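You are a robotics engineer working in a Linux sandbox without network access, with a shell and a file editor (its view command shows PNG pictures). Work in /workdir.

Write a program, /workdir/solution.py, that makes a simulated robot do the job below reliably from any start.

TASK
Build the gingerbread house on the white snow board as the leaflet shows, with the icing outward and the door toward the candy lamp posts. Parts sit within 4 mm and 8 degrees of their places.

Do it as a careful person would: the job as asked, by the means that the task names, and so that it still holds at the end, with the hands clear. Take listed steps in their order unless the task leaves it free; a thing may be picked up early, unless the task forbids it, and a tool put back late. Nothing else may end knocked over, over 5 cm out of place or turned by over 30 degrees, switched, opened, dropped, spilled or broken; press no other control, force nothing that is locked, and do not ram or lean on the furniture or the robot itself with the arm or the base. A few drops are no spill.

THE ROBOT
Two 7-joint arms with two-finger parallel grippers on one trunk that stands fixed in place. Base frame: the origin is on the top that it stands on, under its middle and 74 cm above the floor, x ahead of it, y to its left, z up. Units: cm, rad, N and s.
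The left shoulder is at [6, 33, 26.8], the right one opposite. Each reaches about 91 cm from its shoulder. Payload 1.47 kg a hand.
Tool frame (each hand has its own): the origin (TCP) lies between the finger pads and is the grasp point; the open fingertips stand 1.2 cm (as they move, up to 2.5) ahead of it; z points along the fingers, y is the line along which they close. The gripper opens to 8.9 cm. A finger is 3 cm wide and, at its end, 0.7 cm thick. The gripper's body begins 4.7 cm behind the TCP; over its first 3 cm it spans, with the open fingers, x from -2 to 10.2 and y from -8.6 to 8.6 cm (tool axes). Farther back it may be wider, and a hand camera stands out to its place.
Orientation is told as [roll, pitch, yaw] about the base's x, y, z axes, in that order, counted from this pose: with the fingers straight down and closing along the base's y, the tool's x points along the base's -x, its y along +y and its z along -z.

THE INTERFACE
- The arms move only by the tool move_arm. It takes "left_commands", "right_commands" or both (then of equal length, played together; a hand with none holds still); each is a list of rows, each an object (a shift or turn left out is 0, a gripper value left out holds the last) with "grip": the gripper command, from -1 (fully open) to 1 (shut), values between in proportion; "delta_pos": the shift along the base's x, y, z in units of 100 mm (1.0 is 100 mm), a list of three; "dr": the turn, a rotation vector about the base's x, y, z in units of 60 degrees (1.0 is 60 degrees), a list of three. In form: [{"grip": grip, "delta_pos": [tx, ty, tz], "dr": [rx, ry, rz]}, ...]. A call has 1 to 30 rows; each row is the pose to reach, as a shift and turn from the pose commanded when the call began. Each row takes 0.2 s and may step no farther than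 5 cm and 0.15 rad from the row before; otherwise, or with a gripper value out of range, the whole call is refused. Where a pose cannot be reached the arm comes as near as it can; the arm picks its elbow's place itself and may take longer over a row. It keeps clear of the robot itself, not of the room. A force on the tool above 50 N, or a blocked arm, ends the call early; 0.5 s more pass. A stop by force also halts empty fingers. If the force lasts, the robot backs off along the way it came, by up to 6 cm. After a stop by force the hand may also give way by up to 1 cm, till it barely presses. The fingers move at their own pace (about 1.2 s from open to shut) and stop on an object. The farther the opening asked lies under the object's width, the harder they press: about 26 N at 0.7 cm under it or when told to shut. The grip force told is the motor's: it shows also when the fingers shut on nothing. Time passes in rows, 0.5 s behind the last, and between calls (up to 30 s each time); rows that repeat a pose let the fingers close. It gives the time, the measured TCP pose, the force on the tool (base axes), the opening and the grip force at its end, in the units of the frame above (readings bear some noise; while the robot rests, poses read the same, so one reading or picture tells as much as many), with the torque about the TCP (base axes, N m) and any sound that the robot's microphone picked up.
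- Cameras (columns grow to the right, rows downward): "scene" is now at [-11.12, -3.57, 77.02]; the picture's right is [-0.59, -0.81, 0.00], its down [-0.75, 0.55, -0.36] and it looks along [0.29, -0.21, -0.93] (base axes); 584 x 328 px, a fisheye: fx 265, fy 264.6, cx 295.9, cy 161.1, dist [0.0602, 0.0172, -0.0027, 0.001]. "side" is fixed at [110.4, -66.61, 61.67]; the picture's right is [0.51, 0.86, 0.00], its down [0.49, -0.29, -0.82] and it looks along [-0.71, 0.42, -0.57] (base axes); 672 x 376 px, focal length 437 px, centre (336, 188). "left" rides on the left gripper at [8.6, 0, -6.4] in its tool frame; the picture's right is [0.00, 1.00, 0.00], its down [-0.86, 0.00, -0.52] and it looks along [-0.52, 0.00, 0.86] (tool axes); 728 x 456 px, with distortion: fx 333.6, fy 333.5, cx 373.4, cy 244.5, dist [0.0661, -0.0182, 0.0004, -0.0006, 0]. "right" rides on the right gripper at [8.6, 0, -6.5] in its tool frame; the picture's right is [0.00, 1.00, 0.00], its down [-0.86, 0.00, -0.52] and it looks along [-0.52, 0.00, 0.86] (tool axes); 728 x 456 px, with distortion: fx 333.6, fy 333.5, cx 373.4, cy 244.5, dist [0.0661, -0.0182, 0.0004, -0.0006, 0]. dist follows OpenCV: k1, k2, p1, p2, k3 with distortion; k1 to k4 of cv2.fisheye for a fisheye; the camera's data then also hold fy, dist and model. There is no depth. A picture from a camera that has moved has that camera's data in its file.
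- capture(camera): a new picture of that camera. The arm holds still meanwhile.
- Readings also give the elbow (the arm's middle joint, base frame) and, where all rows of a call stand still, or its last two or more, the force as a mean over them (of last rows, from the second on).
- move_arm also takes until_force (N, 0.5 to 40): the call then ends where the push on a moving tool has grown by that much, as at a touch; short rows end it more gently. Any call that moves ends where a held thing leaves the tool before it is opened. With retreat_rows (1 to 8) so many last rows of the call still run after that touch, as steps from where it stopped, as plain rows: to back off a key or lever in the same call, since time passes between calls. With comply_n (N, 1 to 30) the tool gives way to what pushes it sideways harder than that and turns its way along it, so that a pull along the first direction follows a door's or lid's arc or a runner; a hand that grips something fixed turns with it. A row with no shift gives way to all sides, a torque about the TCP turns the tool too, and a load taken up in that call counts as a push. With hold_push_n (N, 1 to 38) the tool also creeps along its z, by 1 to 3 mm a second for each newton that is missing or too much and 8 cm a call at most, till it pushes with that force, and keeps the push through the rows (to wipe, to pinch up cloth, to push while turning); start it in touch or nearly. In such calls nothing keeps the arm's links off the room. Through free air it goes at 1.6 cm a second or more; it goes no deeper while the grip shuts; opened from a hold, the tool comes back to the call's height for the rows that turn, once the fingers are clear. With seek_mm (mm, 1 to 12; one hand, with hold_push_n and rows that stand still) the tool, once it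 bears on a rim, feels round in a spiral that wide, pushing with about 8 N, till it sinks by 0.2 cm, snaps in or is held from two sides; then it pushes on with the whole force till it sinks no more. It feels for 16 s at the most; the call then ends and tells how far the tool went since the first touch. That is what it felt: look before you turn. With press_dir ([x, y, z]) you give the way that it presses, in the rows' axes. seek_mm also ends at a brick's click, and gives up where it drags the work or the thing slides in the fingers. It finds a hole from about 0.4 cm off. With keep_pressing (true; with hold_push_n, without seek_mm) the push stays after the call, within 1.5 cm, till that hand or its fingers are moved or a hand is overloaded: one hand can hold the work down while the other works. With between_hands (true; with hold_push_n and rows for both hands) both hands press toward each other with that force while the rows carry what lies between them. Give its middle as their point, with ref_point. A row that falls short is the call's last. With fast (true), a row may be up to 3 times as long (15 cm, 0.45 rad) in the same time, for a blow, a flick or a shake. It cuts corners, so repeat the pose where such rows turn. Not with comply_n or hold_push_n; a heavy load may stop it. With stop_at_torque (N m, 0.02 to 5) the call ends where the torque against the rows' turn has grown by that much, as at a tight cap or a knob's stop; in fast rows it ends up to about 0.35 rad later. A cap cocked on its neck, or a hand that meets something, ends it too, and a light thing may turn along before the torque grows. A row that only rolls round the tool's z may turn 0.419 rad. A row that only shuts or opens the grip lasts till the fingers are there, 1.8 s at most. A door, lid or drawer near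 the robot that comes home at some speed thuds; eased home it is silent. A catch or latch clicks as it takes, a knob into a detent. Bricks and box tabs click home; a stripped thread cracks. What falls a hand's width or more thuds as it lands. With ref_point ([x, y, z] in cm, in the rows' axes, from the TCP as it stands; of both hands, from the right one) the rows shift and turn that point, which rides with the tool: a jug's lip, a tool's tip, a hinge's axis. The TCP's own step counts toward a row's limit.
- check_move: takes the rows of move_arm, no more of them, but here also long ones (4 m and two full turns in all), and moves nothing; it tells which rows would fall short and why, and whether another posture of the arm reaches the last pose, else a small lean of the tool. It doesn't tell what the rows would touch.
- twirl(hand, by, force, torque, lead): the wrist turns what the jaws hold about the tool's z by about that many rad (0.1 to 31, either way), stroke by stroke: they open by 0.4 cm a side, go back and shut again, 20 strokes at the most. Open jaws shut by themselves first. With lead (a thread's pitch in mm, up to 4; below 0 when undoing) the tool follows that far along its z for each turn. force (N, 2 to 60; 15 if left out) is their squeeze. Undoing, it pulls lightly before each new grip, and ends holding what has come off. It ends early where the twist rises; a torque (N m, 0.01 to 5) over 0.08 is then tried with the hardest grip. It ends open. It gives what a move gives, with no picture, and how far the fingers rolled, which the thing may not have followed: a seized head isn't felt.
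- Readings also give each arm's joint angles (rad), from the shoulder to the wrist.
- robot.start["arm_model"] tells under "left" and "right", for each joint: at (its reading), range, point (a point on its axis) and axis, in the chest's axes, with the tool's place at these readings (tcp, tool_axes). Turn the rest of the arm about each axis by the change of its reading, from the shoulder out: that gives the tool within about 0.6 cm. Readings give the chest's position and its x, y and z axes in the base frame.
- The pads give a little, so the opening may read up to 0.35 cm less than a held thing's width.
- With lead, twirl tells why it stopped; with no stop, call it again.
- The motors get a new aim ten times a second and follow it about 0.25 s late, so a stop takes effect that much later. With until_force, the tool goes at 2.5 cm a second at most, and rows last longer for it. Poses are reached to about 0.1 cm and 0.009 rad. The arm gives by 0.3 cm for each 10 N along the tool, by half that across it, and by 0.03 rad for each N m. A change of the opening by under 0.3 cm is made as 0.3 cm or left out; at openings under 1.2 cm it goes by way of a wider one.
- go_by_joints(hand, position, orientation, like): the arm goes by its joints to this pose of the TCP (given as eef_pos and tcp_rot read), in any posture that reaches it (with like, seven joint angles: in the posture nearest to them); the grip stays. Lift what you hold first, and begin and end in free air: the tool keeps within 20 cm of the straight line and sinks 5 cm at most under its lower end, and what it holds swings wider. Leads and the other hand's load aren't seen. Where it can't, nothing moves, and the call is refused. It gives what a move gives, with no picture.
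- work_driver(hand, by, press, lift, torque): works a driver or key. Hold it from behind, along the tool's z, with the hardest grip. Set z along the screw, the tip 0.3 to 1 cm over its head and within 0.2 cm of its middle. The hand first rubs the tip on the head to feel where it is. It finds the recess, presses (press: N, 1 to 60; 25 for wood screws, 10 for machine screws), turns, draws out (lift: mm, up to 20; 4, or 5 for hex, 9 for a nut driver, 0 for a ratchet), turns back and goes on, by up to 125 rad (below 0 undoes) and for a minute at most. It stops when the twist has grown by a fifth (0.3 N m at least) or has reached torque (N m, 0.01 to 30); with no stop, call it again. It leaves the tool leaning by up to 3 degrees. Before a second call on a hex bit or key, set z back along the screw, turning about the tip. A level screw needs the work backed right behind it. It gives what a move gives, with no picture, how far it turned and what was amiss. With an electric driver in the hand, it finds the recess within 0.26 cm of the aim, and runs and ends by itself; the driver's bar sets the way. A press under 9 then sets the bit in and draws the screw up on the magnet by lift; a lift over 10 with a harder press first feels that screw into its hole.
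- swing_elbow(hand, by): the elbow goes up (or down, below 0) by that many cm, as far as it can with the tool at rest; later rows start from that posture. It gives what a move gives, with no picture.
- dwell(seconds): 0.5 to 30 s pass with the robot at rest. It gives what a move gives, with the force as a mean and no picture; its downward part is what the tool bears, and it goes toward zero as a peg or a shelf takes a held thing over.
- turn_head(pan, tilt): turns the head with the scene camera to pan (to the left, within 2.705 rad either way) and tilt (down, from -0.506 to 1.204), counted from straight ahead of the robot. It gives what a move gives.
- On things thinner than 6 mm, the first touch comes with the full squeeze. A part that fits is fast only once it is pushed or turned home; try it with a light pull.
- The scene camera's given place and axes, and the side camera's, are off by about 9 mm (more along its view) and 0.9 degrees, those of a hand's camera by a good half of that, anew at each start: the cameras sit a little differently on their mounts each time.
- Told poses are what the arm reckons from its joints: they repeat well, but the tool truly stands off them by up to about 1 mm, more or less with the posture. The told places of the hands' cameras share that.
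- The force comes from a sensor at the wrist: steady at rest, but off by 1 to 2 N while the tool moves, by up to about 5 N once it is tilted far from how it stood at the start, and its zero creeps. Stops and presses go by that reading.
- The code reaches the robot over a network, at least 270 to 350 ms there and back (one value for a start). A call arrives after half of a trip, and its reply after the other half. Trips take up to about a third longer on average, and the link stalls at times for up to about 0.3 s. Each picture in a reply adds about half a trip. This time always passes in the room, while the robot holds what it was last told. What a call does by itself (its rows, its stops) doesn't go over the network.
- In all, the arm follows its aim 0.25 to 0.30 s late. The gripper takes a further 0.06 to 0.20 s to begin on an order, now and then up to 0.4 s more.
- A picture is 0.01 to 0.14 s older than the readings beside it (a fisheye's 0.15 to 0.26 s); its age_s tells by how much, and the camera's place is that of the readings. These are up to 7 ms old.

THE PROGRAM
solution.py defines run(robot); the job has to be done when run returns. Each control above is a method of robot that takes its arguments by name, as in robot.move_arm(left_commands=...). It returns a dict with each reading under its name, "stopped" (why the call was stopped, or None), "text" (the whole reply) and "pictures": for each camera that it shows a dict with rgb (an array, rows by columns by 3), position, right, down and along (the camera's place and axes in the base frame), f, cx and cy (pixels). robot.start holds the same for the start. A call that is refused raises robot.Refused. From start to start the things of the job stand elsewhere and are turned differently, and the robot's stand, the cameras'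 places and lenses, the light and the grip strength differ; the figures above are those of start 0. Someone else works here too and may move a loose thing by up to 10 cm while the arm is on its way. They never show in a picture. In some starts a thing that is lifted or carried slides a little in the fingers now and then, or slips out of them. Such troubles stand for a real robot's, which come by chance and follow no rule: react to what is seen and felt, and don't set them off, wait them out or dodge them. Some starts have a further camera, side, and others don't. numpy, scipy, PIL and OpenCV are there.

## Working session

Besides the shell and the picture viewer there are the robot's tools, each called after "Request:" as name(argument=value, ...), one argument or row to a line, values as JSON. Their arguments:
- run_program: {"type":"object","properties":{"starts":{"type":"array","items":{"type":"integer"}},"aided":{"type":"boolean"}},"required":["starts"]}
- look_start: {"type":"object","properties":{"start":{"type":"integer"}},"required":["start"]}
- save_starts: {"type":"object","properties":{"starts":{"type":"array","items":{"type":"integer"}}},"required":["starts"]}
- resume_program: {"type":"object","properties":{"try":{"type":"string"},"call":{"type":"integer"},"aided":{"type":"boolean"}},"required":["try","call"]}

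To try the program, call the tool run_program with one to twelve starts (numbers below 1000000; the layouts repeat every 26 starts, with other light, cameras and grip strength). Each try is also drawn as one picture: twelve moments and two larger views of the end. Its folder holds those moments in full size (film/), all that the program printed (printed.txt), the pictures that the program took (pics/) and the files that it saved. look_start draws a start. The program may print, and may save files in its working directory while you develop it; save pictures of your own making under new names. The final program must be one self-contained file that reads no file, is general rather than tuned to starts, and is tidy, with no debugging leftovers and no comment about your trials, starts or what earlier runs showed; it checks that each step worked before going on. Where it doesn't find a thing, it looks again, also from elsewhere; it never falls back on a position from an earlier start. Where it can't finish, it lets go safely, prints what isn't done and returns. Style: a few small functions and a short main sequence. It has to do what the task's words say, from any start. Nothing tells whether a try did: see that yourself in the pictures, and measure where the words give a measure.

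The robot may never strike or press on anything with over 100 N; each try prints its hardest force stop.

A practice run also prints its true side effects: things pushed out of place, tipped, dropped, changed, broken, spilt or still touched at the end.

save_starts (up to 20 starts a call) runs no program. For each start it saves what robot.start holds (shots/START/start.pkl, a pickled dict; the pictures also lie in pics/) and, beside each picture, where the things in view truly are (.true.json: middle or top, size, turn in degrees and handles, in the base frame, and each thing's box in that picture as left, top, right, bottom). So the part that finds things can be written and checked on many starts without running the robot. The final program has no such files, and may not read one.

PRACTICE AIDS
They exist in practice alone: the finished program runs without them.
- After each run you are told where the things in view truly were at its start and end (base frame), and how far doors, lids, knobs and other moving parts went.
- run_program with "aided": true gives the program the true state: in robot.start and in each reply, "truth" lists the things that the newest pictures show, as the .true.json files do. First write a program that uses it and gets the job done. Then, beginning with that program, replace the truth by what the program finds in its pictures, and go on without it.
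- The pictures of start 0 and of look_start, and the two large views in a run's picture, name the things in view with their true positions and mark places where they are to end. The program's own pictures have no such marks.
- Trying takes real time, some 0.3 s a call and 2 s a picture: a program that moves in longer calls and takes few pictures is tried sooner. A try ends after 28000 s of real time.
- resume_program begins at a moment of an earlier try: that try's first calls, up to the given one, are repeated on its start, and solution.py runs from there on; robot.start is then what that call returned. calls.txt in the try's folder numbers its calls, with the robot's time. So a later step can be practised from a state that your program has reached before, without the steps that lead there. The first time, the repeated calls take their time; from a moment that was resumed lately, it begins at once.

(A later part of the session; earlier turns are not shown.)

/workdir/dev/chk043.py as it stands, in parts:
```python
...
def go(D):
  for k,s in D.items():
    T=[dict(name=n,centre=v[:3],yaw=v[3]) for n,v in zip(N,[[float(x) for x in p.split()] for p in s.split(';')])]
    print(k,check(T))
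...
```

Request:
run_program(
  starts=[650,651,652,653,654,655,656,657,658,659,660,661],
  aided=false,
)

```text
start 650: the program ran to its end; ended at 1139 s after 434 calls; force stops 0; side effects: none; picture: runs/050_start650/film.png
truly, at the start (base frame, cm): white snow board middle [50.2, -19.8, 1.2], turned -14.0 degrees; gingerbread window gable middle [23.5, -6.8, 6.5], turned 0.0 degrees; gingerbread door gable middle [23.5, -12.4, 6.5], turned 0.0 degrees; gingerbread side wall middle [23.5, -18.0, 4.2], turned 0.0 degrees; gingerbread side wall middle [23.5, -23.6, 4.2], turned 0.0 degrees; gingerbread roof middle [75.9, -10.2, 2.3], turned 86.0 degrees; gingerbread roof middle [75.2, -21.7, 2.3], turned 86.0 degrees; peppermint ridge stick middle [74.6, -30.7, 2.3], turned 86.0 degrees; candy lamp post middle [22.4, -33.2, 2.8], turned -145.0 degrees; candy lamp post middle [34.7, -24.9, 1.1], turned 130.0 degrees; iced fir cookie middle [23.5, -29.2, 4.4], turned 0.0 degrees; gingerbread leaflet middle [50.8, 10.9, 13.3], turned 5.0 degrees; gingerbread rack middle [23.5, -18.0, 1.2], turned 0.0 degrees; roof board middle [75.3, -19.5, 1.1], turned -4.0 degrees
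truly, at the end (base frame, cm): white snow board middle [50.3, -19.8, 1.2], turned -14.0 degrees; gingerbread window gable middle [52.2, -12.1, 6.7], turned 166.0 degrees; gingerbread door gable middle [49.6, -22.6, 6.7], turned -14.0 degrees; gingerbread side wall middle [55.9, -18.5, 4.4], turned 76.0 degrees; gingerbread side wall middle [45.9, -16.1, 4.4], turned -104.0 degrees; gingerbread roof middle [54.9, -18.3, 10.7], turned -14.0 degrees; gingerbread roof middle [46.9, -16.3, 10.7], turned 166.0 degrees; peppermint ridge stick middle [50.9, -17.4, 13.1], turned 166.0 degrees; candy lamp post middle [45.6, -26.7, 4.0], turned 146.0 degrees; candy lamp post middle [51.1, -28.0, 4.0], turned -62.0 degrees; iced fir cookie middle [56.3, -28.7, 4.6], turned -14.0 degrees; gingerbread rack middle [23.5, -18.0, 1.2], turned 0.0 degrees; gingerbread leaflet middle [50.8, 10.9, 13.3], turned 5.0 degrees; roof board middle [75.3, -19.5, 1.1], turned -4.0 degrees
The house is built.

start 651: the program ran to its end; ended at 827 s after 331 calls; force stops 0; side effects: none; picture: runs/050_start651/film.png
truly, at the start (base frame, cm): white snow board middle [50.2, -21.2, 1.2], turned -2.0 degrees; gingerbread window gable middle [23.5, -6.8, 6.5], turned 0.0 degrees; gingerbread door gable middle [23.5, -12.4, 6.5], turned 0.0 degrees; gingerbread side wall middle [23.5, -18.0, 4.2], turned 0.0 degrees; gingerbread side wall middle [23.5, -23.6, 4.2], turned 0.0 degrees; gingerbread roof middle [72.5, -8.6, 2.3], turned 90.0 degrees; gingerbread roof middle [72.5, -20.2, 2.3], turned 90.0 degrees; peppermint ridge stick middle [72.5, -29.2, 2.3], turned 90.0 degrees; candy lamp post middle [11.4, -24.1, 2.8], turned 49.0 degrees; candy lamp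 post middle [29.6, -26.6, 3.8], turned 14.0 degrees; iced fir cookie middle [23.5, -29.2, 4.4], turned 0.0 degrees; gingerbread leaflet middle [42.4, 11.7, 13.3], turned 2.0 degrees; gingerbread rack middle [23.5, -18.0, 1.2], turned 0.0 degrees; roof board middle [72.5, -18.0, 1.1], turned 0.0 degrees
truly, at the end (base frame, cm): white snow board middle [50.0, -21.2, 1.2], turned -2.0 degrees; gingerbread window gable middle [50.3, -13.3, 6.7], turned 178.0 degrees; gingerbread door gable middle [49.9, -24.2, 6.7], turned -2.0 degrees; gingerbread side wall middle [55.2, -18.8, 4.4], turned 88.0 degrees; gingerbread side wall middle [44.9, -18.7, 4.4], turned -92.0 degrees; gingerbread roof middle [54.2, -18.8, 10.7], turned -2.0 degrees; gingerbread roof middle [46.0, -18.5, 10.7], turned 178.0 degrees; peppermint ridge stick middle [50.1, -18.7, 13.1], turned 178.0 degrees; candy lamp post middle [46.8, -28.9, 4.0], turned -104.0 degrees; candy lamp post middle [52.4, -29.2, 4.0], turned -72.0 degrees; iced fir cookie middle [57.7, -28.7, 4.6], turned -2.0 degrees; gingerbread rack middle [23.5, -18.0, 1.2], turned 0.0 degrees; gingerbread leaflet middle [42.4, 11.7, 13.3], turned 2.0 degrees; roof board middle [72.5, -18.0, 1.1], turned 0.0 degrees
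The house is built.

start 652: the program ran to its end; ended at 805 s after 325 calls; force stops 0; side effects: none; picture: runs/050_start652/film.png
truly, at the start (base frame, cm): white snow board middle [48.5, -18.7, 1.2], turned -16.0 degrees; gingerbread window gable middle [24.4, -9.3, 6.5], turned -2.0 degrees; gingerbread door gable middle [24.2, -14.9, 6.5], turned -2.0 degrees; gingerbread side wall middle [24.1, -20.5, 4.2], turned -2.0 degrees; gingerbread side wall middle [23.9, -26.1, 4.2], turned -2.0 degrees; gingerbread roof middle [73.7, -9.5, 2.3], turned 89.0 degrees; gingerbread roof middle [73.4, -21.1, 2.3], turned 89.0 degrees; peppermint ridge stick middle [73.2, -30.1, 2.3], turned 89.0 degrees; candy lamp post middle [12.8, -20.9, 2.8], turned 74.0 degrees; candy lamp post middle [29.8, -29.4, 3.8], turned -179.0 degrees; iced fir cookie middle [23.7, -31.7, 4.4], turned -2.0 degrees; gingerbread leaflet middle [44.9, 9.8, 13.3], turned 1.0 degrees; gingerbread rack middle [24.1, -20.5, 1.2], turned -2.0 degrees
truly, at the end (base frame, cm): white snow board middle [48.4, -18.7, 1.2], turned -16.0 degrees; gingerbread window gable middle [50.7, -11.1, 6.7], turned 164.0 degrees; gingerbread door gable middle [47.6, -21.6, 6.7], turned -16.0 degrees; gingerbread side wall middle [54.0, -17.7, 4.4], turned 74.0 degrees; gingerbread side wall middle [44.2, -14.9, 4.4], turned -106.0 degrees; gingerbread roof middle [53.1, -17.5, 10.7], turned -16.0 degrees; gingerbread roof middle [45.2, -15.1, 10.7], turned 164.0 degrees; peppermint ridge stick middle [49.2, -16.3, 13.1], turned 164.0 degrees; candy lamp post middle [43.6, -25.4, 4.0], turned -76.0 degrees; candy lamp post middle [48.9, -27.0, 4.0], turned 82.0 degrees; iced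 fir cookie middle [54.1, -27.8, 4.6], turned -16.0 degrees; gingerbread rack middle [24.1, -20.5, 1.2], turned -2.0 degrees; gingerbread leaflet middle [44.9, 9.8, 13.3], turned 1.0 degrees; roof board middle [73.5, -18.9, 1.1], turned -1.0 degrees
The house is built.

start 653: the program ran to its end; ended at 921 s after 356 calls; force stops 0; side effects: none; picture: runs/050_start653/film.png
truly, at the start (base frame, cm): white snow board middle [49.0, -19.9, 1.2], turned 3.0 degrees; gingerbread window gable middle [23.5, -6.8, 6.5], turned 0.0 degrees; gingerbread door gable middle [23.5, -12.4, 6.5], turned 0.0 degrees; gingerbread side wall middle [23.5, -18.0, 4.2], turned 0.0 degrees; gingerbread side wall middle [23.5, -23.6, 4.2], turned 0.0 degrees; gingerbread roof middle [75.9, -9.1, 2.3], turned 88.0 degrees; gingerbread roof middle [75.6, -20.6, 2.3], turned 88.0 degrees; peppermint ridge stick middle [75.3, -29.6, 2.3], turned 88.0 degrees; candy lamp post middle [11.7, -11.9, 2.8], turned -170.0 degrees; candy lamp post middle [33.7, -29.2, 2.8], turned 74.0 degrees; iced fir cookie middle [23.5, -29.2, 4.4], turned 0.0 degrees; gingerbread leaflet middle [36.5, 11.1, 13.3], turned -12.0 degrees; gingerbread rack middle [23.5, -18.0, 1.2], turned 0.0 degrees; roof board middle [75.6, -18.4, 1.1], turned -2.0 degrees
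truly, at the end (base frame, cm): white snow board middle [48.7, -20.0, 1.2], turned 3.0 degrees; gingerbread window gable middle [48.3, -12.1, 6.7], turned -177.0 degrees; gingerbread door gable middle [48.8, -23.0, 6.7], turned 3.0 degrees; gingerbread side wall middle [53.7, -17.3, 4.4], turned 93.0 degrees; gingerbread side wall middle [43.5, -17.8, 4.4], turned -87.0 degrees; gingerbread roof middle [52.6, -17.3, 10.7], turned 3.0 degrees; gingerbread roof middle [44.4, -17.7, 10.7], turned -177.0 degrees; peppermint ridge stick middle [48.5, -17.5, 13.1], turned -177.0 degrees; candy lamp post middle [46.2, -27.9, 4.0], turned 25.0 degrees; candy lamp post middle [51.8, -27.6, 4.0], turned -15.0 degrees; iced fir cookie middle [57.0, -26.8, 4.6], turned 3.0 degrees; gingerbread rack middle [23.5, -18.0, 1.2], turned 0.0 degrees; gingerbread leaflet middle [36.5, 11.1, 13.3], turned -12.0 degrees; roof board middle [75.6, -18.5, 1.1], turned -2.0 degrees
right roof: a part has moved
The house is built.

start 654: the program ran to its end; ended at 849 s after 331 calls; force stops 0; side effects: none; picture: runs/050_start654/film.png
truly, at the start (base frame, cm): white snow board middle [49.1, -23.0, 1.2], turned 3.0 degrees; gingerbread window gable middle [23.5, -6.8, 6.5], turned 0.0 degrees; gingerbread door gable middle [23.5, -12.4, 6.5], turned 0.0 degrees; gingerbread side wall middle [23.5, -18.0, 4.2], turned 0.0 degrees; gingerbread side wall middle [23.5, -23.6, 4.2], turned 0.0 degrees; gingerbread roof middle [72.5, -8.6, 2.3], turned 90.0 degrees; gingerbread roof middle [72.5, -20.2, 2.3], turned 90.0 degrees; peppermint ridge stick middle [72.5, -29.2, 2.3], turned 90.0 degrees; candy lamp post middle [12.7, -12.9, 2.8], turned 167.0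 degrees; candy lamp post middle [34.0, -18.8, 2.8], turned -48.0 degrees; iced fir cookie middle [23.5, -29.2, 4.4], turned 0.0 degrees; gingerbread leaflet middle [39.7, 10.1, 13.3], turned 0.0 degrees; gingerbread rack middle [23.5, -18.0, 1.2], turned 0.0 degrees; roof board middle [72.5, -18.0, 1.1], turned 0.0 degrees
truly, at the end (base frame, cm): white snow board middle [49.0, -23.0, 1.2], turned 2.0 degrees; gingerbread window gable middle [48.7, -15.0, 6.7], turned -178.0 degrees; gingerbread door gable middle [49.1, -25.9, 6.7], turned 3.0 degrees; gingerbread side wall middle [54.0, -20.2, 4.4], turned 92.0 degrees; gingerbread side wall middle [43.7, -20.7, 4.4], turned -88.0 degrees; gingerbread roof middle [53.0, -20.2, 10.7], turned 2.0 degrees; gingerbread roof middle [44.8, -20.6, 10.7], turned -178.0 degrees; peppermint ridge stick middle [48.9, -20.5, 13.1], turned -178.0 degrees; candy lamp post middle [46.5, -30.9, 4.0], turned 2.0 degrees; candy lamp post middle [52.0, -30.6, 4.0], turned 172.0 degrees; iced fir cookie middle [57.2, -29.8, 4.6], turned 2.0 degrees; gingerbread rack middle [23.5, -18.0, 1.2], turned 0.0 degrees; gingerbread leaflet middle [39.7, 10.1, 13.3], turned 0.0 degrees; roof board middle [72.5, -18.0, 1.1], turned 0.0 degrees
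The house is built.

start 655: the program ran to its end; ended at 1050 s after 413 calls; force stops 0; side effects: none; picture: runs/050_start655/film.png
truly, at the start (base frame, cm): white snow board middle [48.5, -18.0, 1.2], turned 9.0 degrees; gingerbread window gable middle [23.5, -6.8, 6.5], turned 0.0 degrees; gingerbread door gable middle [23.5, -12.4, 6.5], turned 0.0 degrees; gingerbread side wall middle [23.5, -18.0, 4.2], turned 0.0 degrees; gingerbread side wall middle [23.5, -23.6, 4.2], turned 0.0 degrees; gingerbread roof middle [72.5, -8.6, 2.3], turned 90.0 degrees; gingerbread roof middle [72.5, -20.2, 2.3], turned 90.0 degrees; peppermint ridge stick middle [72.5, -29.2, 2.3], turned 90.0 degrees; candy lamp post middle [10.4, -14.8, 2.8], turned 92.0 degrees; candy lamp post middle [34.8, -27.3, 0.7], turned 66.0 degrees; iced fir cookie middle [23.5, -29.2, 4.4], turned 0.0 degrees; gingerbread leaflet middle [48.9, 10.1, 13.3], turned -1.0 degrees; gingerbread rack middle [23.5, -18.0, 1.2], turned 0.0 degrees; roof board middle [72.5, -18.0, 1.1], turned 0.0 degrees
truly, at the end (base frame, cm): white snow board middle [48.3, -18.1, 1.2], turned 9.0 degrees; gingerbread window gable middle [47.2, -10.2, 6.7], turned -171.0 degrees; gingerbread door gable middle [48.8, -21.0, 6.7], turned 9.0 degrees; gingerbread side wall middle [53.1, -14.8, 4.4], turned 99.0 degrees; gingerbread side wall middle [42.9, -16.4, 4.4], turned -82.0 degrees; gingerbread roof middle [52.1, -15.0, 10.7], turned 8.0 degrees; gingerbread roof middle [43.9, -16.1, 10.7], turned -172.0 degrees; peppermint ridge stick middle [48.0, -15.6, 13.1], turned -172.0 degrees; candy lamp post middle [46.7, -26.2, 4.0], turned -51.0 degrees; candy lamp post middle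 [52.2, -25.4, 4.0], turned -178.0 degrees; iced fir cookie middle [57.3, -24.0, 4.6], turned 8.0 degrees; gingerbread rack middle [23.5, -18.0, 1.2], turned 0.0 degrees; gingerbread leaflet middle [48.9, 10.1, 13.3], turned -1.0 degrees; roof board middle [72.5, -18.0, 1.1], turned 0.0 degrees
The house is built.

start 656: the program ran to its end; ended at 851 s after 331 calls; force stops 0; side effects: none; picture: runs/050_start656/film.png
truly, at the start (base frame, cm): white snow board middle [48.9, -25.3, 1.2], turned -2.0 degrees; gingerbread window gable middle [23.5, -6.8, 6.5], turned 0.0 degrees; gingerbread door gable middle [23.5, -12.4, 6.5], turned 0.0 degrees; gingerbread side wall middle [23.5, -18.0, 4.2], turned 0.0 degrees; gingerbread side wall middle [23.5, -23.6, 4.2], turned 0.0 degrees; gingerbread roof middle [72.5, -8.6, 2.3], turned 90.0 degrees; gingerbread roof middle [72.5, -20.2, 2.3], turned 90.0 degrees; peppermint ridge stick middle [72.5, -29.2, 2.3], turned 90.0 degrees; candy lamp post middle [15.4, -17.1, 3.8], turned -86.0 degrees; candy lamp post middle [34.0, -24.0, 2.8], turned -142.0 degrees; iced fir cookie middle [23.5, -29.2, 4.4], turned 0.0 degrees; gingerbread leaflet middle [51.9, 11.0, 13.3], turned -2.0 degrees; gingerbread rack middle [23.5, -18.0, 1.2], turned 0.0 degrees; roof board middle [72.5, -18.0, 1.1], turned 0.0 degrees
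truly, at the end (base frame, cm): white snow board middle [48.7, -25.2, 1.2], turned -3.0 degrees; gingerbread window gable middle [49.2, -17.3, 6.7], turned 177.0 degrees; gingerbread door gable middle [48.6, -28.2, 6.7], turned -3.0 degrees; gingerbread side wall middle [43.7, -22.4, 4.4], turned -94.0 degrees; gingerbread side wall middle [54.1, -23.0, 4.4], turned 86.0 degrees; gingerbread roof middle [53.0, -23.0, 10.7], turned -3.0 degrees; gingerbread roof middle [44.8, -22.4, 10.7], turned 177.0 degrees; peppermint ridge stick middle [48.9, -22.7, 13.1], turned 177.0 degrees; candy lamp post middle [45.5, -32.9, 4.0], turned 122.0 degrees; candy lamp post middle [51.0, -33.2, 4.0], turned 31.0 degrees; iced fir cookie middle [56.3, -32.9, 4.6], turned -3.0 degrees; gingerbread rack middle [23.5, -18.0, 1.2], turned 0.0 degrees; roof board middle [72.5, -18.0, 1.1], turned 0.0 degrees; gingerbread leaflet middle [51.9, 11.0, 13.3], turned -2.0 degrees
The house is built.

start 657: the program ran to its end; ended at 823 s after 330 calls; force stops 0; side effects: none; picture: runs/050_start657/film.png
truly, at the start (base frame, cm): white snow board middle [50.4, -18.7, 1.2], turned -2.0 degrees; gingerbread window gable middle [23.5, -6.8, 6.5], turned 0.0 degrees; gingerbread door gable middle [23.5, -12.4, 6.5], turned 0.0 degrees; gingerbread side wall middle [23.5, -18.0, 4.2], turned 0.0 degrees; gingerbread side wall middle [23.5, -23.6, 4.2], turned 0.0 degrees; gingerbread roof middle [72.5, -8.6, 2.3], turned 90.0 degrees; gingerbread roof middle [72.5, -20.2, 2.3], turned 90.0 degrees; peppermint ridge stick middle [72.5, -29.2, 2.3], turned 90.0 degrees; candy lamp post middle [20.5, -26.3, 3.8], turned -19.0 degrees; candy lamp post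 middle [32.7, -24.8, 2.8], turned -23.0 degrees; iced fir cookie middle [23.5, -29.2, 4.4], turned 0.0 degrees; gingerbread leaflet middle [38.7, 11.5, 13.3], turned 9.0 degrees; gingerbread rack middle [23.5, -18.0, 1.2], turned 0.0 degrees
truly, at the end (base frame, cm): white snow board middle [50.2, -18.7, 1.2], turned -3.0 degrees; gingerbread window gable middle [50.6, -10.7, 6.7], turned 177.0 degrees; gingerbread door gable middle [50.0, -21.6, 6.7], turned -3.0 degrees; gingerbread side wall middle [55.5, -16.4, 4.4], turned 87.0 degrees; gingerbread side wall middle [45.1, -16.0, 4.4], turned -93.0 degrees; gingerbread roof middle [54.5, -16.4, 10.7], turned -3.0 degrees; gingerbread roof middle [46.2, -15.9, 10.7], turned 177.0 degrees; peppermint ridge stick middle [50.3, -16.2, 13.1], turned 177.0 degrees; candy lamp post middle [47.0, -26.4, 4.0], turned 154.0 degrees; candy lamp post middle [52.6, -26.6, 4.0], turned -98.0 degrees; iced fir cookie middle [57.8, -26.3, 4.6], turned -2.0 degrees; gingerbread rack middle [23.5, -18.0, 1.2], turned 0.0 degrees; gingerbread leaflet middle [38.7, 11.5, 13.3], turned 9.0 degrees; roof board middle [72.5, -18.0, 1.1], turned 0.0 degrees
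The house is built.

start 658: the program ran to its end; ended at 822 s after 332 calls; force stops 0; side effects: none; picture: runs/050_start658/film.png
truly, at the start (base frame, cm): white snow board middle [47.9, -19.1, 1.2], turned -13.0 degrees; gingerbread window gable middle [23.5, -6.8, 6.5], turned 0.0 degrees; gingerbread door gable middle [23.5, -12.4, 6.5], turned 0.0 degrees; gingerbread side wall middle [23.5, -18.0, 4.2], turned 0.0 degrees; gingerbread side wall middle [23.5, -23.6, 4.2], turned 0.0 degrees; gingerbread roof middle [75.0, -10.0, 2.3], turned 91.0 degrees; gingerbread roof middle [75.2, -21.6, 2.3], turned 91.0 degrees; peppermint ridge stick middle [75.4, -30.5, 2.3], turned 91.0 degrees; candy lamp post middle [17.6, -31.3, 3.8], turned -10.0 degrees; candy lamp post middle [29.5, -26.3, 3.8], turned -106.0 degrees; iced fir cookie middle [23.5, -29.2, 4.4], turned 0.0 degrees; gingerbread leaflet middle [47.6, 12.2, 13.3], turned 1.0 degrees; gingerbread rack middle [23.5, -18.0, 1.2], turned 0.0 degrees; roof board middle [75.2, -19.4, 1.1], turned 1.0 degrees
truly, at the end (base frame, cm): white snow board middle [47.8, -19.1, 1.2], turned -13.0 degrees; gingerbread window gable middle [49.7, -11.3, 6.7], turned 167.0 degrees; gingerbread door gable middle [47.1, -22.0, 6.7], turned -13.0 degrees; gingerbread side wall middle [53.3, -17.9, 4.4], turned 77.0 degrees; gingerbread side wall middle [43.3, -15.6, 4.4], turned -104.0 degrees; gingerbread roof middle [44.3, -15.7, 10.7], turned 166.0 degrees; gingerbread roof middle [52.4, -17.6, 10.7], turned 166.0 degrees; peppermint ridge stick middle [48.3, -16.8, 13.1], turned 166.0 degrees; candy lamp post middle [43.2, -26.0, 4.0], turned -92.0 degrees; candy lamp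 post middle [48.6, -27.4, 4.0], turned 111.0 degrees; iced fir cookie middle [53.8, -28.0, 4.6], turned -14.0 degrees; gingerbread rack middle [23.5, -18.0, 1.2], turned 0.0 degrees; gingerbread leaflet middle [47.6, 12.2, 13.3], turned 1.0 degrees; roof board middle [75.2, -19.4, 1.1], turned 1.0 degrees
The house is built.

start 659: the program ran to its end; ended at 828 s after 342 calls; force stops 0; side effects: none; picture: runs/050_start659/film.png
truly, at the start (base frame, cm): white snow board middle [48.3, -18.9, 1.2], turned 3.0 degrees; gingerbread window gable middle [23.5, -6.8, 6.5], turned 0.0 degrees; gingerbread door gable middle [23.5, -12.4, 6.5], turned 0.0 degrees; gingerbread side wall middle [23.5, -18.0, 4.2], turned 0.0 degrees; gingerbread side wall middle [23.5, -23.6, 4.2], turned 0.0 degrees; gingerbread roof middle [72.5, -8.6, 2.3], turned 90.0 degrees; gingerbread roof middle [72.5, -20.2, 2.3], turned 90.0 degrees; peppermint ridge stick middle [72.5, -29.2, 2.3], turned 90.0 degrees; candy lamp post middle [11.5, -21.8, 2.8], turned 123.0 degrees; candy lamp post middle [30.1, -29.8, 3.8], turned 0.0 degrees; iced fir cookie middle [23.5, -29.2, 4.4], turned 0.0 degrees; gingerbread leaflet middle [45.2, 11.2, 13.3], turned 8.0 degrees; gingerbread rack middle [23.5, -18.0, 1.2], turned 0.0 degrees; roof board middle [72.5, -18.0, 1.1], turned 0.0 degrees
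truly, at the end (base frame, cm): white snow board middle [48.1, -19.0, 1.2], turned 3.0 degrees; gingerbread window gable middle [47.8, -11.1, 6.7], turned -178.0 degrees; gingerbread door gable middle [48.3, -21.9, 6.7], turned 3.0 degrees; gingerbread side wall middle [53.2, -16.2, 4.4], turned 93.0 degrees; gingerbread side wall middle [42.8, -16.9, 4.4], turned -87.0 degrees; gingerbread roof middle [52.2, -16.3, 10.7], turned 2.0 degrees; gingerbread roof middle [43.9, -16.6, 10.7], turned -177.0 degrees; peppermint ridge stick middle [48.1, -16.5, 13.1], turned -177.0 degrees; candy lamp post middle [45.7, -26.8, 4.0], turned -14.0 degrees; candy lamp post middle [51.2, -26.6, 4.0], turned -84.0 degrees; iced fir cookie middle [56.5, -25.8, 4.6], turned 2.0 degrees; gingerbread rack middle [23.5, -18.0, 1.2], turned 0.0 degrees; gingerbread leaflet middle [45.2, 11.2, 13.3], turned 8.0 degrees; roof board middle [72.5, -18.0, 1.1], turned 0.0 degrees
The house is built.

start 660: the program ran to its end; ended at 1171 s after 439 calls; force stops 0; side effects: none; picture: runs/050_start660/film.png
truly, at the start (base frame, cm): white snow board middle [49.9, -20.2, 1.2], turned -9.0 degrees; gingerbread window gable middle [23.5, -6.8, 6.5], turned 0.0 degrees; gingerbread door gable middle [23.5, -12.4, 6.5], turned 0.0 degrees; gingerbread side wall middle [23.5, -18.0, 4.2], turned 0.0 degrees; gingerbread side wall middle [23.5, -23.6, 4.2], turned 0.0 degrees; gingerbread roof middle [76.1, -10.1, 2.3], turned 85.0 degrees; gingerbread roof middle [75.2, -21.6, 2.3], turned 85.0 degrees; peppermint ridge stick middle [74.4, -30.6, 2.3], turned 85.0 degrees; candy lamp post middle [17.7, -15.2, 3.8], turned -60.0 degrees; candy lamp post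 middle [34.7, -26.8, 1.2], turned 83.0 degrees; iced fir cookie middle [23.5, -29.2, 4.4], turned 0.0 degrees; gingerbread leaflet middle [42.0, 10.0, 13.3], turned 6.0 degrees; gingerbread rack middle [23.5, -18.0, 1.2], turned 0.0 degrees
truly, at the end (base frame, cm): white snow board middle [49.7, -20.2, 1.2], turned -9.0 degrees; gingerbread window gable middle [51.0, -12.3, 6.7], turned 171.0 degrees; gingerbread door gable middle [49.3, -23.1, 6.7], turned -9.0 degrees; gingerbread side wall middle [55.2, -18.5, 4.4], turned 81.0 degrees; gingerbread side wall middle [45.0, -16.9, 4.4], turned -99.0 degrees; gingerbread roof middle [54.2, -18.4, 10.7], turned -9.0 degrees; gingerbread roof middle [46.1, -16.9, 10.7], turned 171.0 degrees; peppermint ridge stick middle [50.2, -17.7, 13.1], turned 171.0 degrees; candy lamp post middle [45.7, -27.4, 4.0], turned 140.0 degrees; candy lamp post middle [51.2, -28.3, 4.0], turned 170.0 degrees; iced fir cookie middle [56.5, -28.6, 4.6], turned -9.0 degrees; gingerbread rack middle [23.5, -18.0, 1.2], turned 0.0 degrees; gingerbread leaflet middle [42.0, 10.0, 13.3], turned 6.0 degrees; roof board middle [75.3, -19.4, 1.1], turned -5.0 degrees
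The house is built.

start 661: the program ran to its end; ended at 950 s after 363 calls; force stops 0; side effects: none; picture: runs/050_start661/film.png
truly, at the start (base frame, cm): white snow board middle [52.0, -18.9, 1.2], turned 1.0 degrees; gingerbread window gable middle [23.5, -6.8, 6.5], turned 0.0 degrees; gingerbread door gable middle [23.5, -12.4, 6.5], turned 0.0 degrees; gingerbread side wall middle [23.5, -18.0, 4.2], turned 0.0 degrees; gingerbread side wall middle [23.5, -23.6, 4.2], turned 0.0 degrees; gingerbread roof middle [75.8, -8.4, 2.3], turned 95.0 degrees; gingerbread roof middle [76.8, -19.9, 2.3], turned 95.0 degrees; peppermint ridge stick middle [77.5, -28.9, 2.3], turned 95.0 degrees; candy lamp post middle [8.4, -23.0, 2.8], turned -124.0 degrees; candy lamp post middle [30.1, -29.8, 3.8], turned 0.0 degrees; iced fir cookie middle [23.5, -29.2, 4.4], turned 0.0 degrees; gingerbread leaflet middle [46.2, 10.4, 13.3], turned -3.0 degrees; gingerbread rack middle [23.5, -18.0, 1.2], turned 0.0 degrees
truly, at the end (base frame, cm): white snow board middle [51.7, -18.9, 1.2], turned 0.0 degrees; gingerbread window gable middle [51.7, -10.8, 6.7], turned 180.0 degrees; gingerbread door gable middle [51.7, -21.9, 6.7], turned 0.0 degrees; gingerbread side wall middle [56.8, -16.3, 4.4], turned 90.0 degrees; gingerbread side wall middle [46.5, -16.4, 4.4], turned -90.0 degrees; gingerbread roof middle [55.8, -16.3, 10.7], turned 180.0 degrees; gingerbread roof middle [47.5, -16.4, 10.7], turned 180.0 degrees; peppermint ridge stick middle [51.7, -16.3, 13.1], turned 180.0 degrees; candy lamp post middle [48.9, -26.7, 4.0], turned 82.0 degrees; candy lamp post middle [54.5, -26.7, 4.0], turned -84.0 degrees; iced fir cookie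 middle [59.7, -26.1, 4.6], turned 0.0 degrees; gingerbread rack middle [23.5, -18.0, 1.2], turned 0.0 degrees; gingerbread leaflet middle [46.2, 10.4, 13.3], turned -3.0 degrees
The house is built.
```

```bash
cd /workdir/dev; cat chk.py; cat > chk050.py <<'E'
from chk043 import go
go({
650:"50.3 -19.8 1.2 -14;52.2 -12.1 6.7 166;49.6 -22.6 6.7 -14;55.9 -18.5 4.4 76;45.9 -16.1 4.4 -104;54.9 -18.3 10.7 -14;46.9 -16.3 10.7 166;50.9 -17.4 13.1 166;45.6 -26.7 4.0 146;51.1 -28.0 4.0 -62;56.3 -28.7 4.6 -14",
651:"50.0 -21.2 1.2 -2;50.3 -13.3 6.7 178;49.9 -24.2 6.7 -2;55.2 -18.8 4.4 88;44.9 -18.7 4.4 -92;54.2 -18.8 10.7 -2;46.0 -18.5 10.7 178;50.1 -18.7 13.1 178;46.8 -28.9 4.0 -104;52.4 -29.2 4.0 -72;57.7 -28.7 4.6 -2",
652:"48.4 -18.7 1.2 -16;50.7 -11.1 6.7 164;47.6 -21.6 6.7 -16;54.0 -17.7 4.4 74;44.2 -14.9 4.4 -106;53.1 -17.5 10.7 -16;45.2 -15.1 10.7 164;49.2 -16.3 13.1 164;43.6 -25.4 4.0 -76;48.9 -27.0 4.0 82;54.1 -27.8 4.6 -16",
653:"48.7 -20.0 1.2 3;48.3 -12.1 6.7 -177;48.8 -23.0 6.7 3;53.7 -17.3 4.4 93;43.5 -17.8 4.4 -87;52.6 -17.3 10.7 3;44.4 -17.7 10.7 -177;48.5 -17.5 13.1 -177;46.2 -27.9 4.0 25;51.8 -27.6 4.0 -15;57.0 -26.8 4.6 3",
654:"49.0 -23.0 1.2 2;48.7 -15.0 6.7 -178;49.1 -25.9 6.7 3;54.0 -20.2 4.4 92;43.7 -20.7 4.4 -88;53.0 -20.2 10.7 2;44.8 -20.6 10.7 -178;48.9 -20.5 13.1 -178;46.5 -30.9 4.0 2;52.0 -30.6 4.0 172;57.2 -29.8 4.6 2",
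655:"48.3 -18.1 1.2 9;47.2 -10.2 6.7 -171;48.8 -21.0 6.7 9;53.1 -14.8 4.4 99;42.9 -16.4 4.4 -82;52.1 -15.0 10.7 8;43.9 -16.1 10.7 -172;48.0 -15.6 13.1 -172;46.7 -26.2 4.0 -51;52.2 -25.4 4.0 -178;57.3 -24.0 4.6 8",
656:"48.7 -25.2 1.2 -3;49.2 -17.3 6.7 177;48.6 -28.2 6.7 -3;43.7 -22.4 4.4 -94;54.1 -23.0 4.4 86;53.0 -23.0 10.7 -3;44.8 -22.4 10.7 177;48.9 -22.7 13.1 177;45.5 -32.9 4.0 122;51.0 -33.2 4.0 31;56.3 -32.9 4.6 -3",
657:"50.2 -18.7 1.2 -3;50.6 -10.7 6.7 177;50.0 -21.6 6.7 -3;55.5 -16.4 4.4 87;45.1 -16.0 4.4 -93;54.5 -16.4 10.7 -3;46.2 -15.9 10.7 177;50.3 -16.2 13.1 177;47.0 -26.4 4.0 154;52.6 -26.6 4.0 -98;57.8 -26.3 4.6 -2",
658:"47.8 -19.1 1.2 -13;49.7 -11.3 6.7 167;47.1 -22.0 6.7 -13;53.3 -17.9 4.4 77;43.3 -15.6 4.4 -104;44.3 -15.7 10.7 166;52.4 -17.6 10.7 166;48.3 -16.8 13.1 166;43.2 -26.0 4.0 -92;48.6 -27.4 4.0 111;53.8 -28.0 4.6 -14",
659:"48.1 -19.0 1.2 3;47.8 -11.1 6.7 -178;48.3 -21.9 6.7 3;53.2 -16.2 4.4 93;42.8 -16.9 4.4 -87;52.2 -16.3 10.7 2;43.9 -16.6 10.7 -177;48.1 -16.5 13.1 -177;45.7 -26.8 4.0 -14;51.2 -26.6 4.0 -84;56.5 -25.8 4.6 2",
660:"49.7 -20.2 1.2 -9;51.0 -12.3 6.7 171;49.3 -23.1 6.7 -9;55.2 -18.5 4.4 81;45.0 -16.9 4.4 -99;54.2 -18.4 10.7 -9;46.1 -16.9 10.7 171;50.2 -17.7 13.1 171;45.7 -27.4 4.0 140;51.2 -28.3 4.0 170;56.5 -28.6 4.6 -9",
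661:"51.7 -18.9 1.2 0;51.7 -10.8 6.7 180;51.7 -21.9 6.7 0;56.8 -16.3 4.4 90;46.5 -16.4 4.4 -90;55.8 -16.3 10.7 180;47.5 -16.4 10.7 180;51.7 -16.3 13.1 180;48.9 -26.7 4.0 82;54.5 -26.7 4.0 -84;59.7 -26.1 4.6 0",
})
E
python3 chk050.py
```

```text
# checks the last truth of aided runs against the places: python3 chk.py 038
import glob,sys,pickle,numpy as np
P={'window gable':[(0,7.93,6.7,180)],'door gable':[(0,-2.93,6.7,0)],'side wall':[(5.14,2.5,4.4,90),(-5.14,2.5,4.4,-90)],'gingerbread roof':[(4.15,2.5,10.7,0),(-4.15,2.5,10.7,0)],
 'stick':[(0,2.5,13.1,0)],'lamp':[(2.8,-7.8,4,None),(-2.8,-7.8,4,None)],'fir':[(8,-7.2,4.6,0)]}
def check(T):
    b=[t for t in T if 'snow' in t['name']][-1]; a=np.radians(b['yaw']); R=np.array([[np.cos(a),np.sin(a)],[-np.sin(a),np.cos(a)]]); out=[]
    for k,places in P.items():
        for x,y,z,yaw in places:
            c=[(np.linalg.norm([*(R@(np.array(t['centre'][:2])-b['centre'][:2])-(x,y)),t['centre'][2]-z]),t) for t in T if k in t['name']]
            if not c: out.append(k[:4]+'?'); continue
            d,t=min(c,key=lambda c:c[0]); m=360 if 'wall' in k or 'gable' in k else 180
            e=0 if yaw is None else (t['yaw']-b['yaw']-yaw+m/2)%m-m/2
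            out.append(f'{d*10:.0f}mm/{abs(e):.0f}'+('!!' if d>.35 or abs(e)>6 else ''))
    return ' '.join(out)
if __name__=='__main__':
  for d in sorted(glob.glob(f'/workdir/runs/{sys.argv[1]}_start*')):
    R=pickle.load(open(d+'/snaps.pkl','rb')); print(d[-12:],check([t for r in R[-3:] for t in r['truth']]))
650 0mm/0 0mm/0 1mm/0 0mm/0 1mm/0 1mm/0 0mm/0 1mm/0 1mm/0 0mm/0
651 0mm/0 1mm/0 1mm/0 2mm/0 1mm/0 1mm/0 0mm/0 2mm/0 1mm/0 1mm/0
652 1mm/0 1mm/0 0mm/0 1mm/0 1mm/0 1mm/0 1mm/0 1mm/0 0mm/0 0mm/0
653 0mm/0 1mm/0 1mm/0 1mm/0 1mm/0 0mm/0 1mm/0 1mm/0 1mm/0 1mm/0
654 1mm/0 0mm/1 1mm/0 1mm/0 2mm/0 1mm/0 0mm/0 1mm/0 0mm/0 1mm/0
655 2mm/0 0mm/0 1mm/0 1mm/1 1mm/1 2mm/1 1mm/1 1mm/0 1mm/0 0mm/1
656 1mm/0 1mm/0 1mm/1 0mm/1 1mm/0 1mm/0 1mm/0 1mm/0 1mm/0 1mm/0
657 1mm/0 1mm/0 1mm/0 1mm/0 0mm/0 1mm/0 0mm/0 0mm/0 1mm/0 0mm/1
658 1mm/0 1mm/0 1mm/0 1mm/1 0mm/1 0mm/1 1mm/1 2mm/0 1mm/0 2mm/1
659 1mm/1 1mm/0 1mm/0 1mm/0 1mm/1 1mm/0 1mm/0 1mm/0 1mm/0 0mm/1
660 1mm/0 1mm/0 0mm/0 0mm/0 0mm/0 2mm/0 1mm/0 1mm/0 1mm/0 0mm/0
661 2mm/0 1mm/0 1mm/0 1mm/0 1mm/0 1mm/0 1mm/0 0mm/0 0mm/0 0mm/0
```

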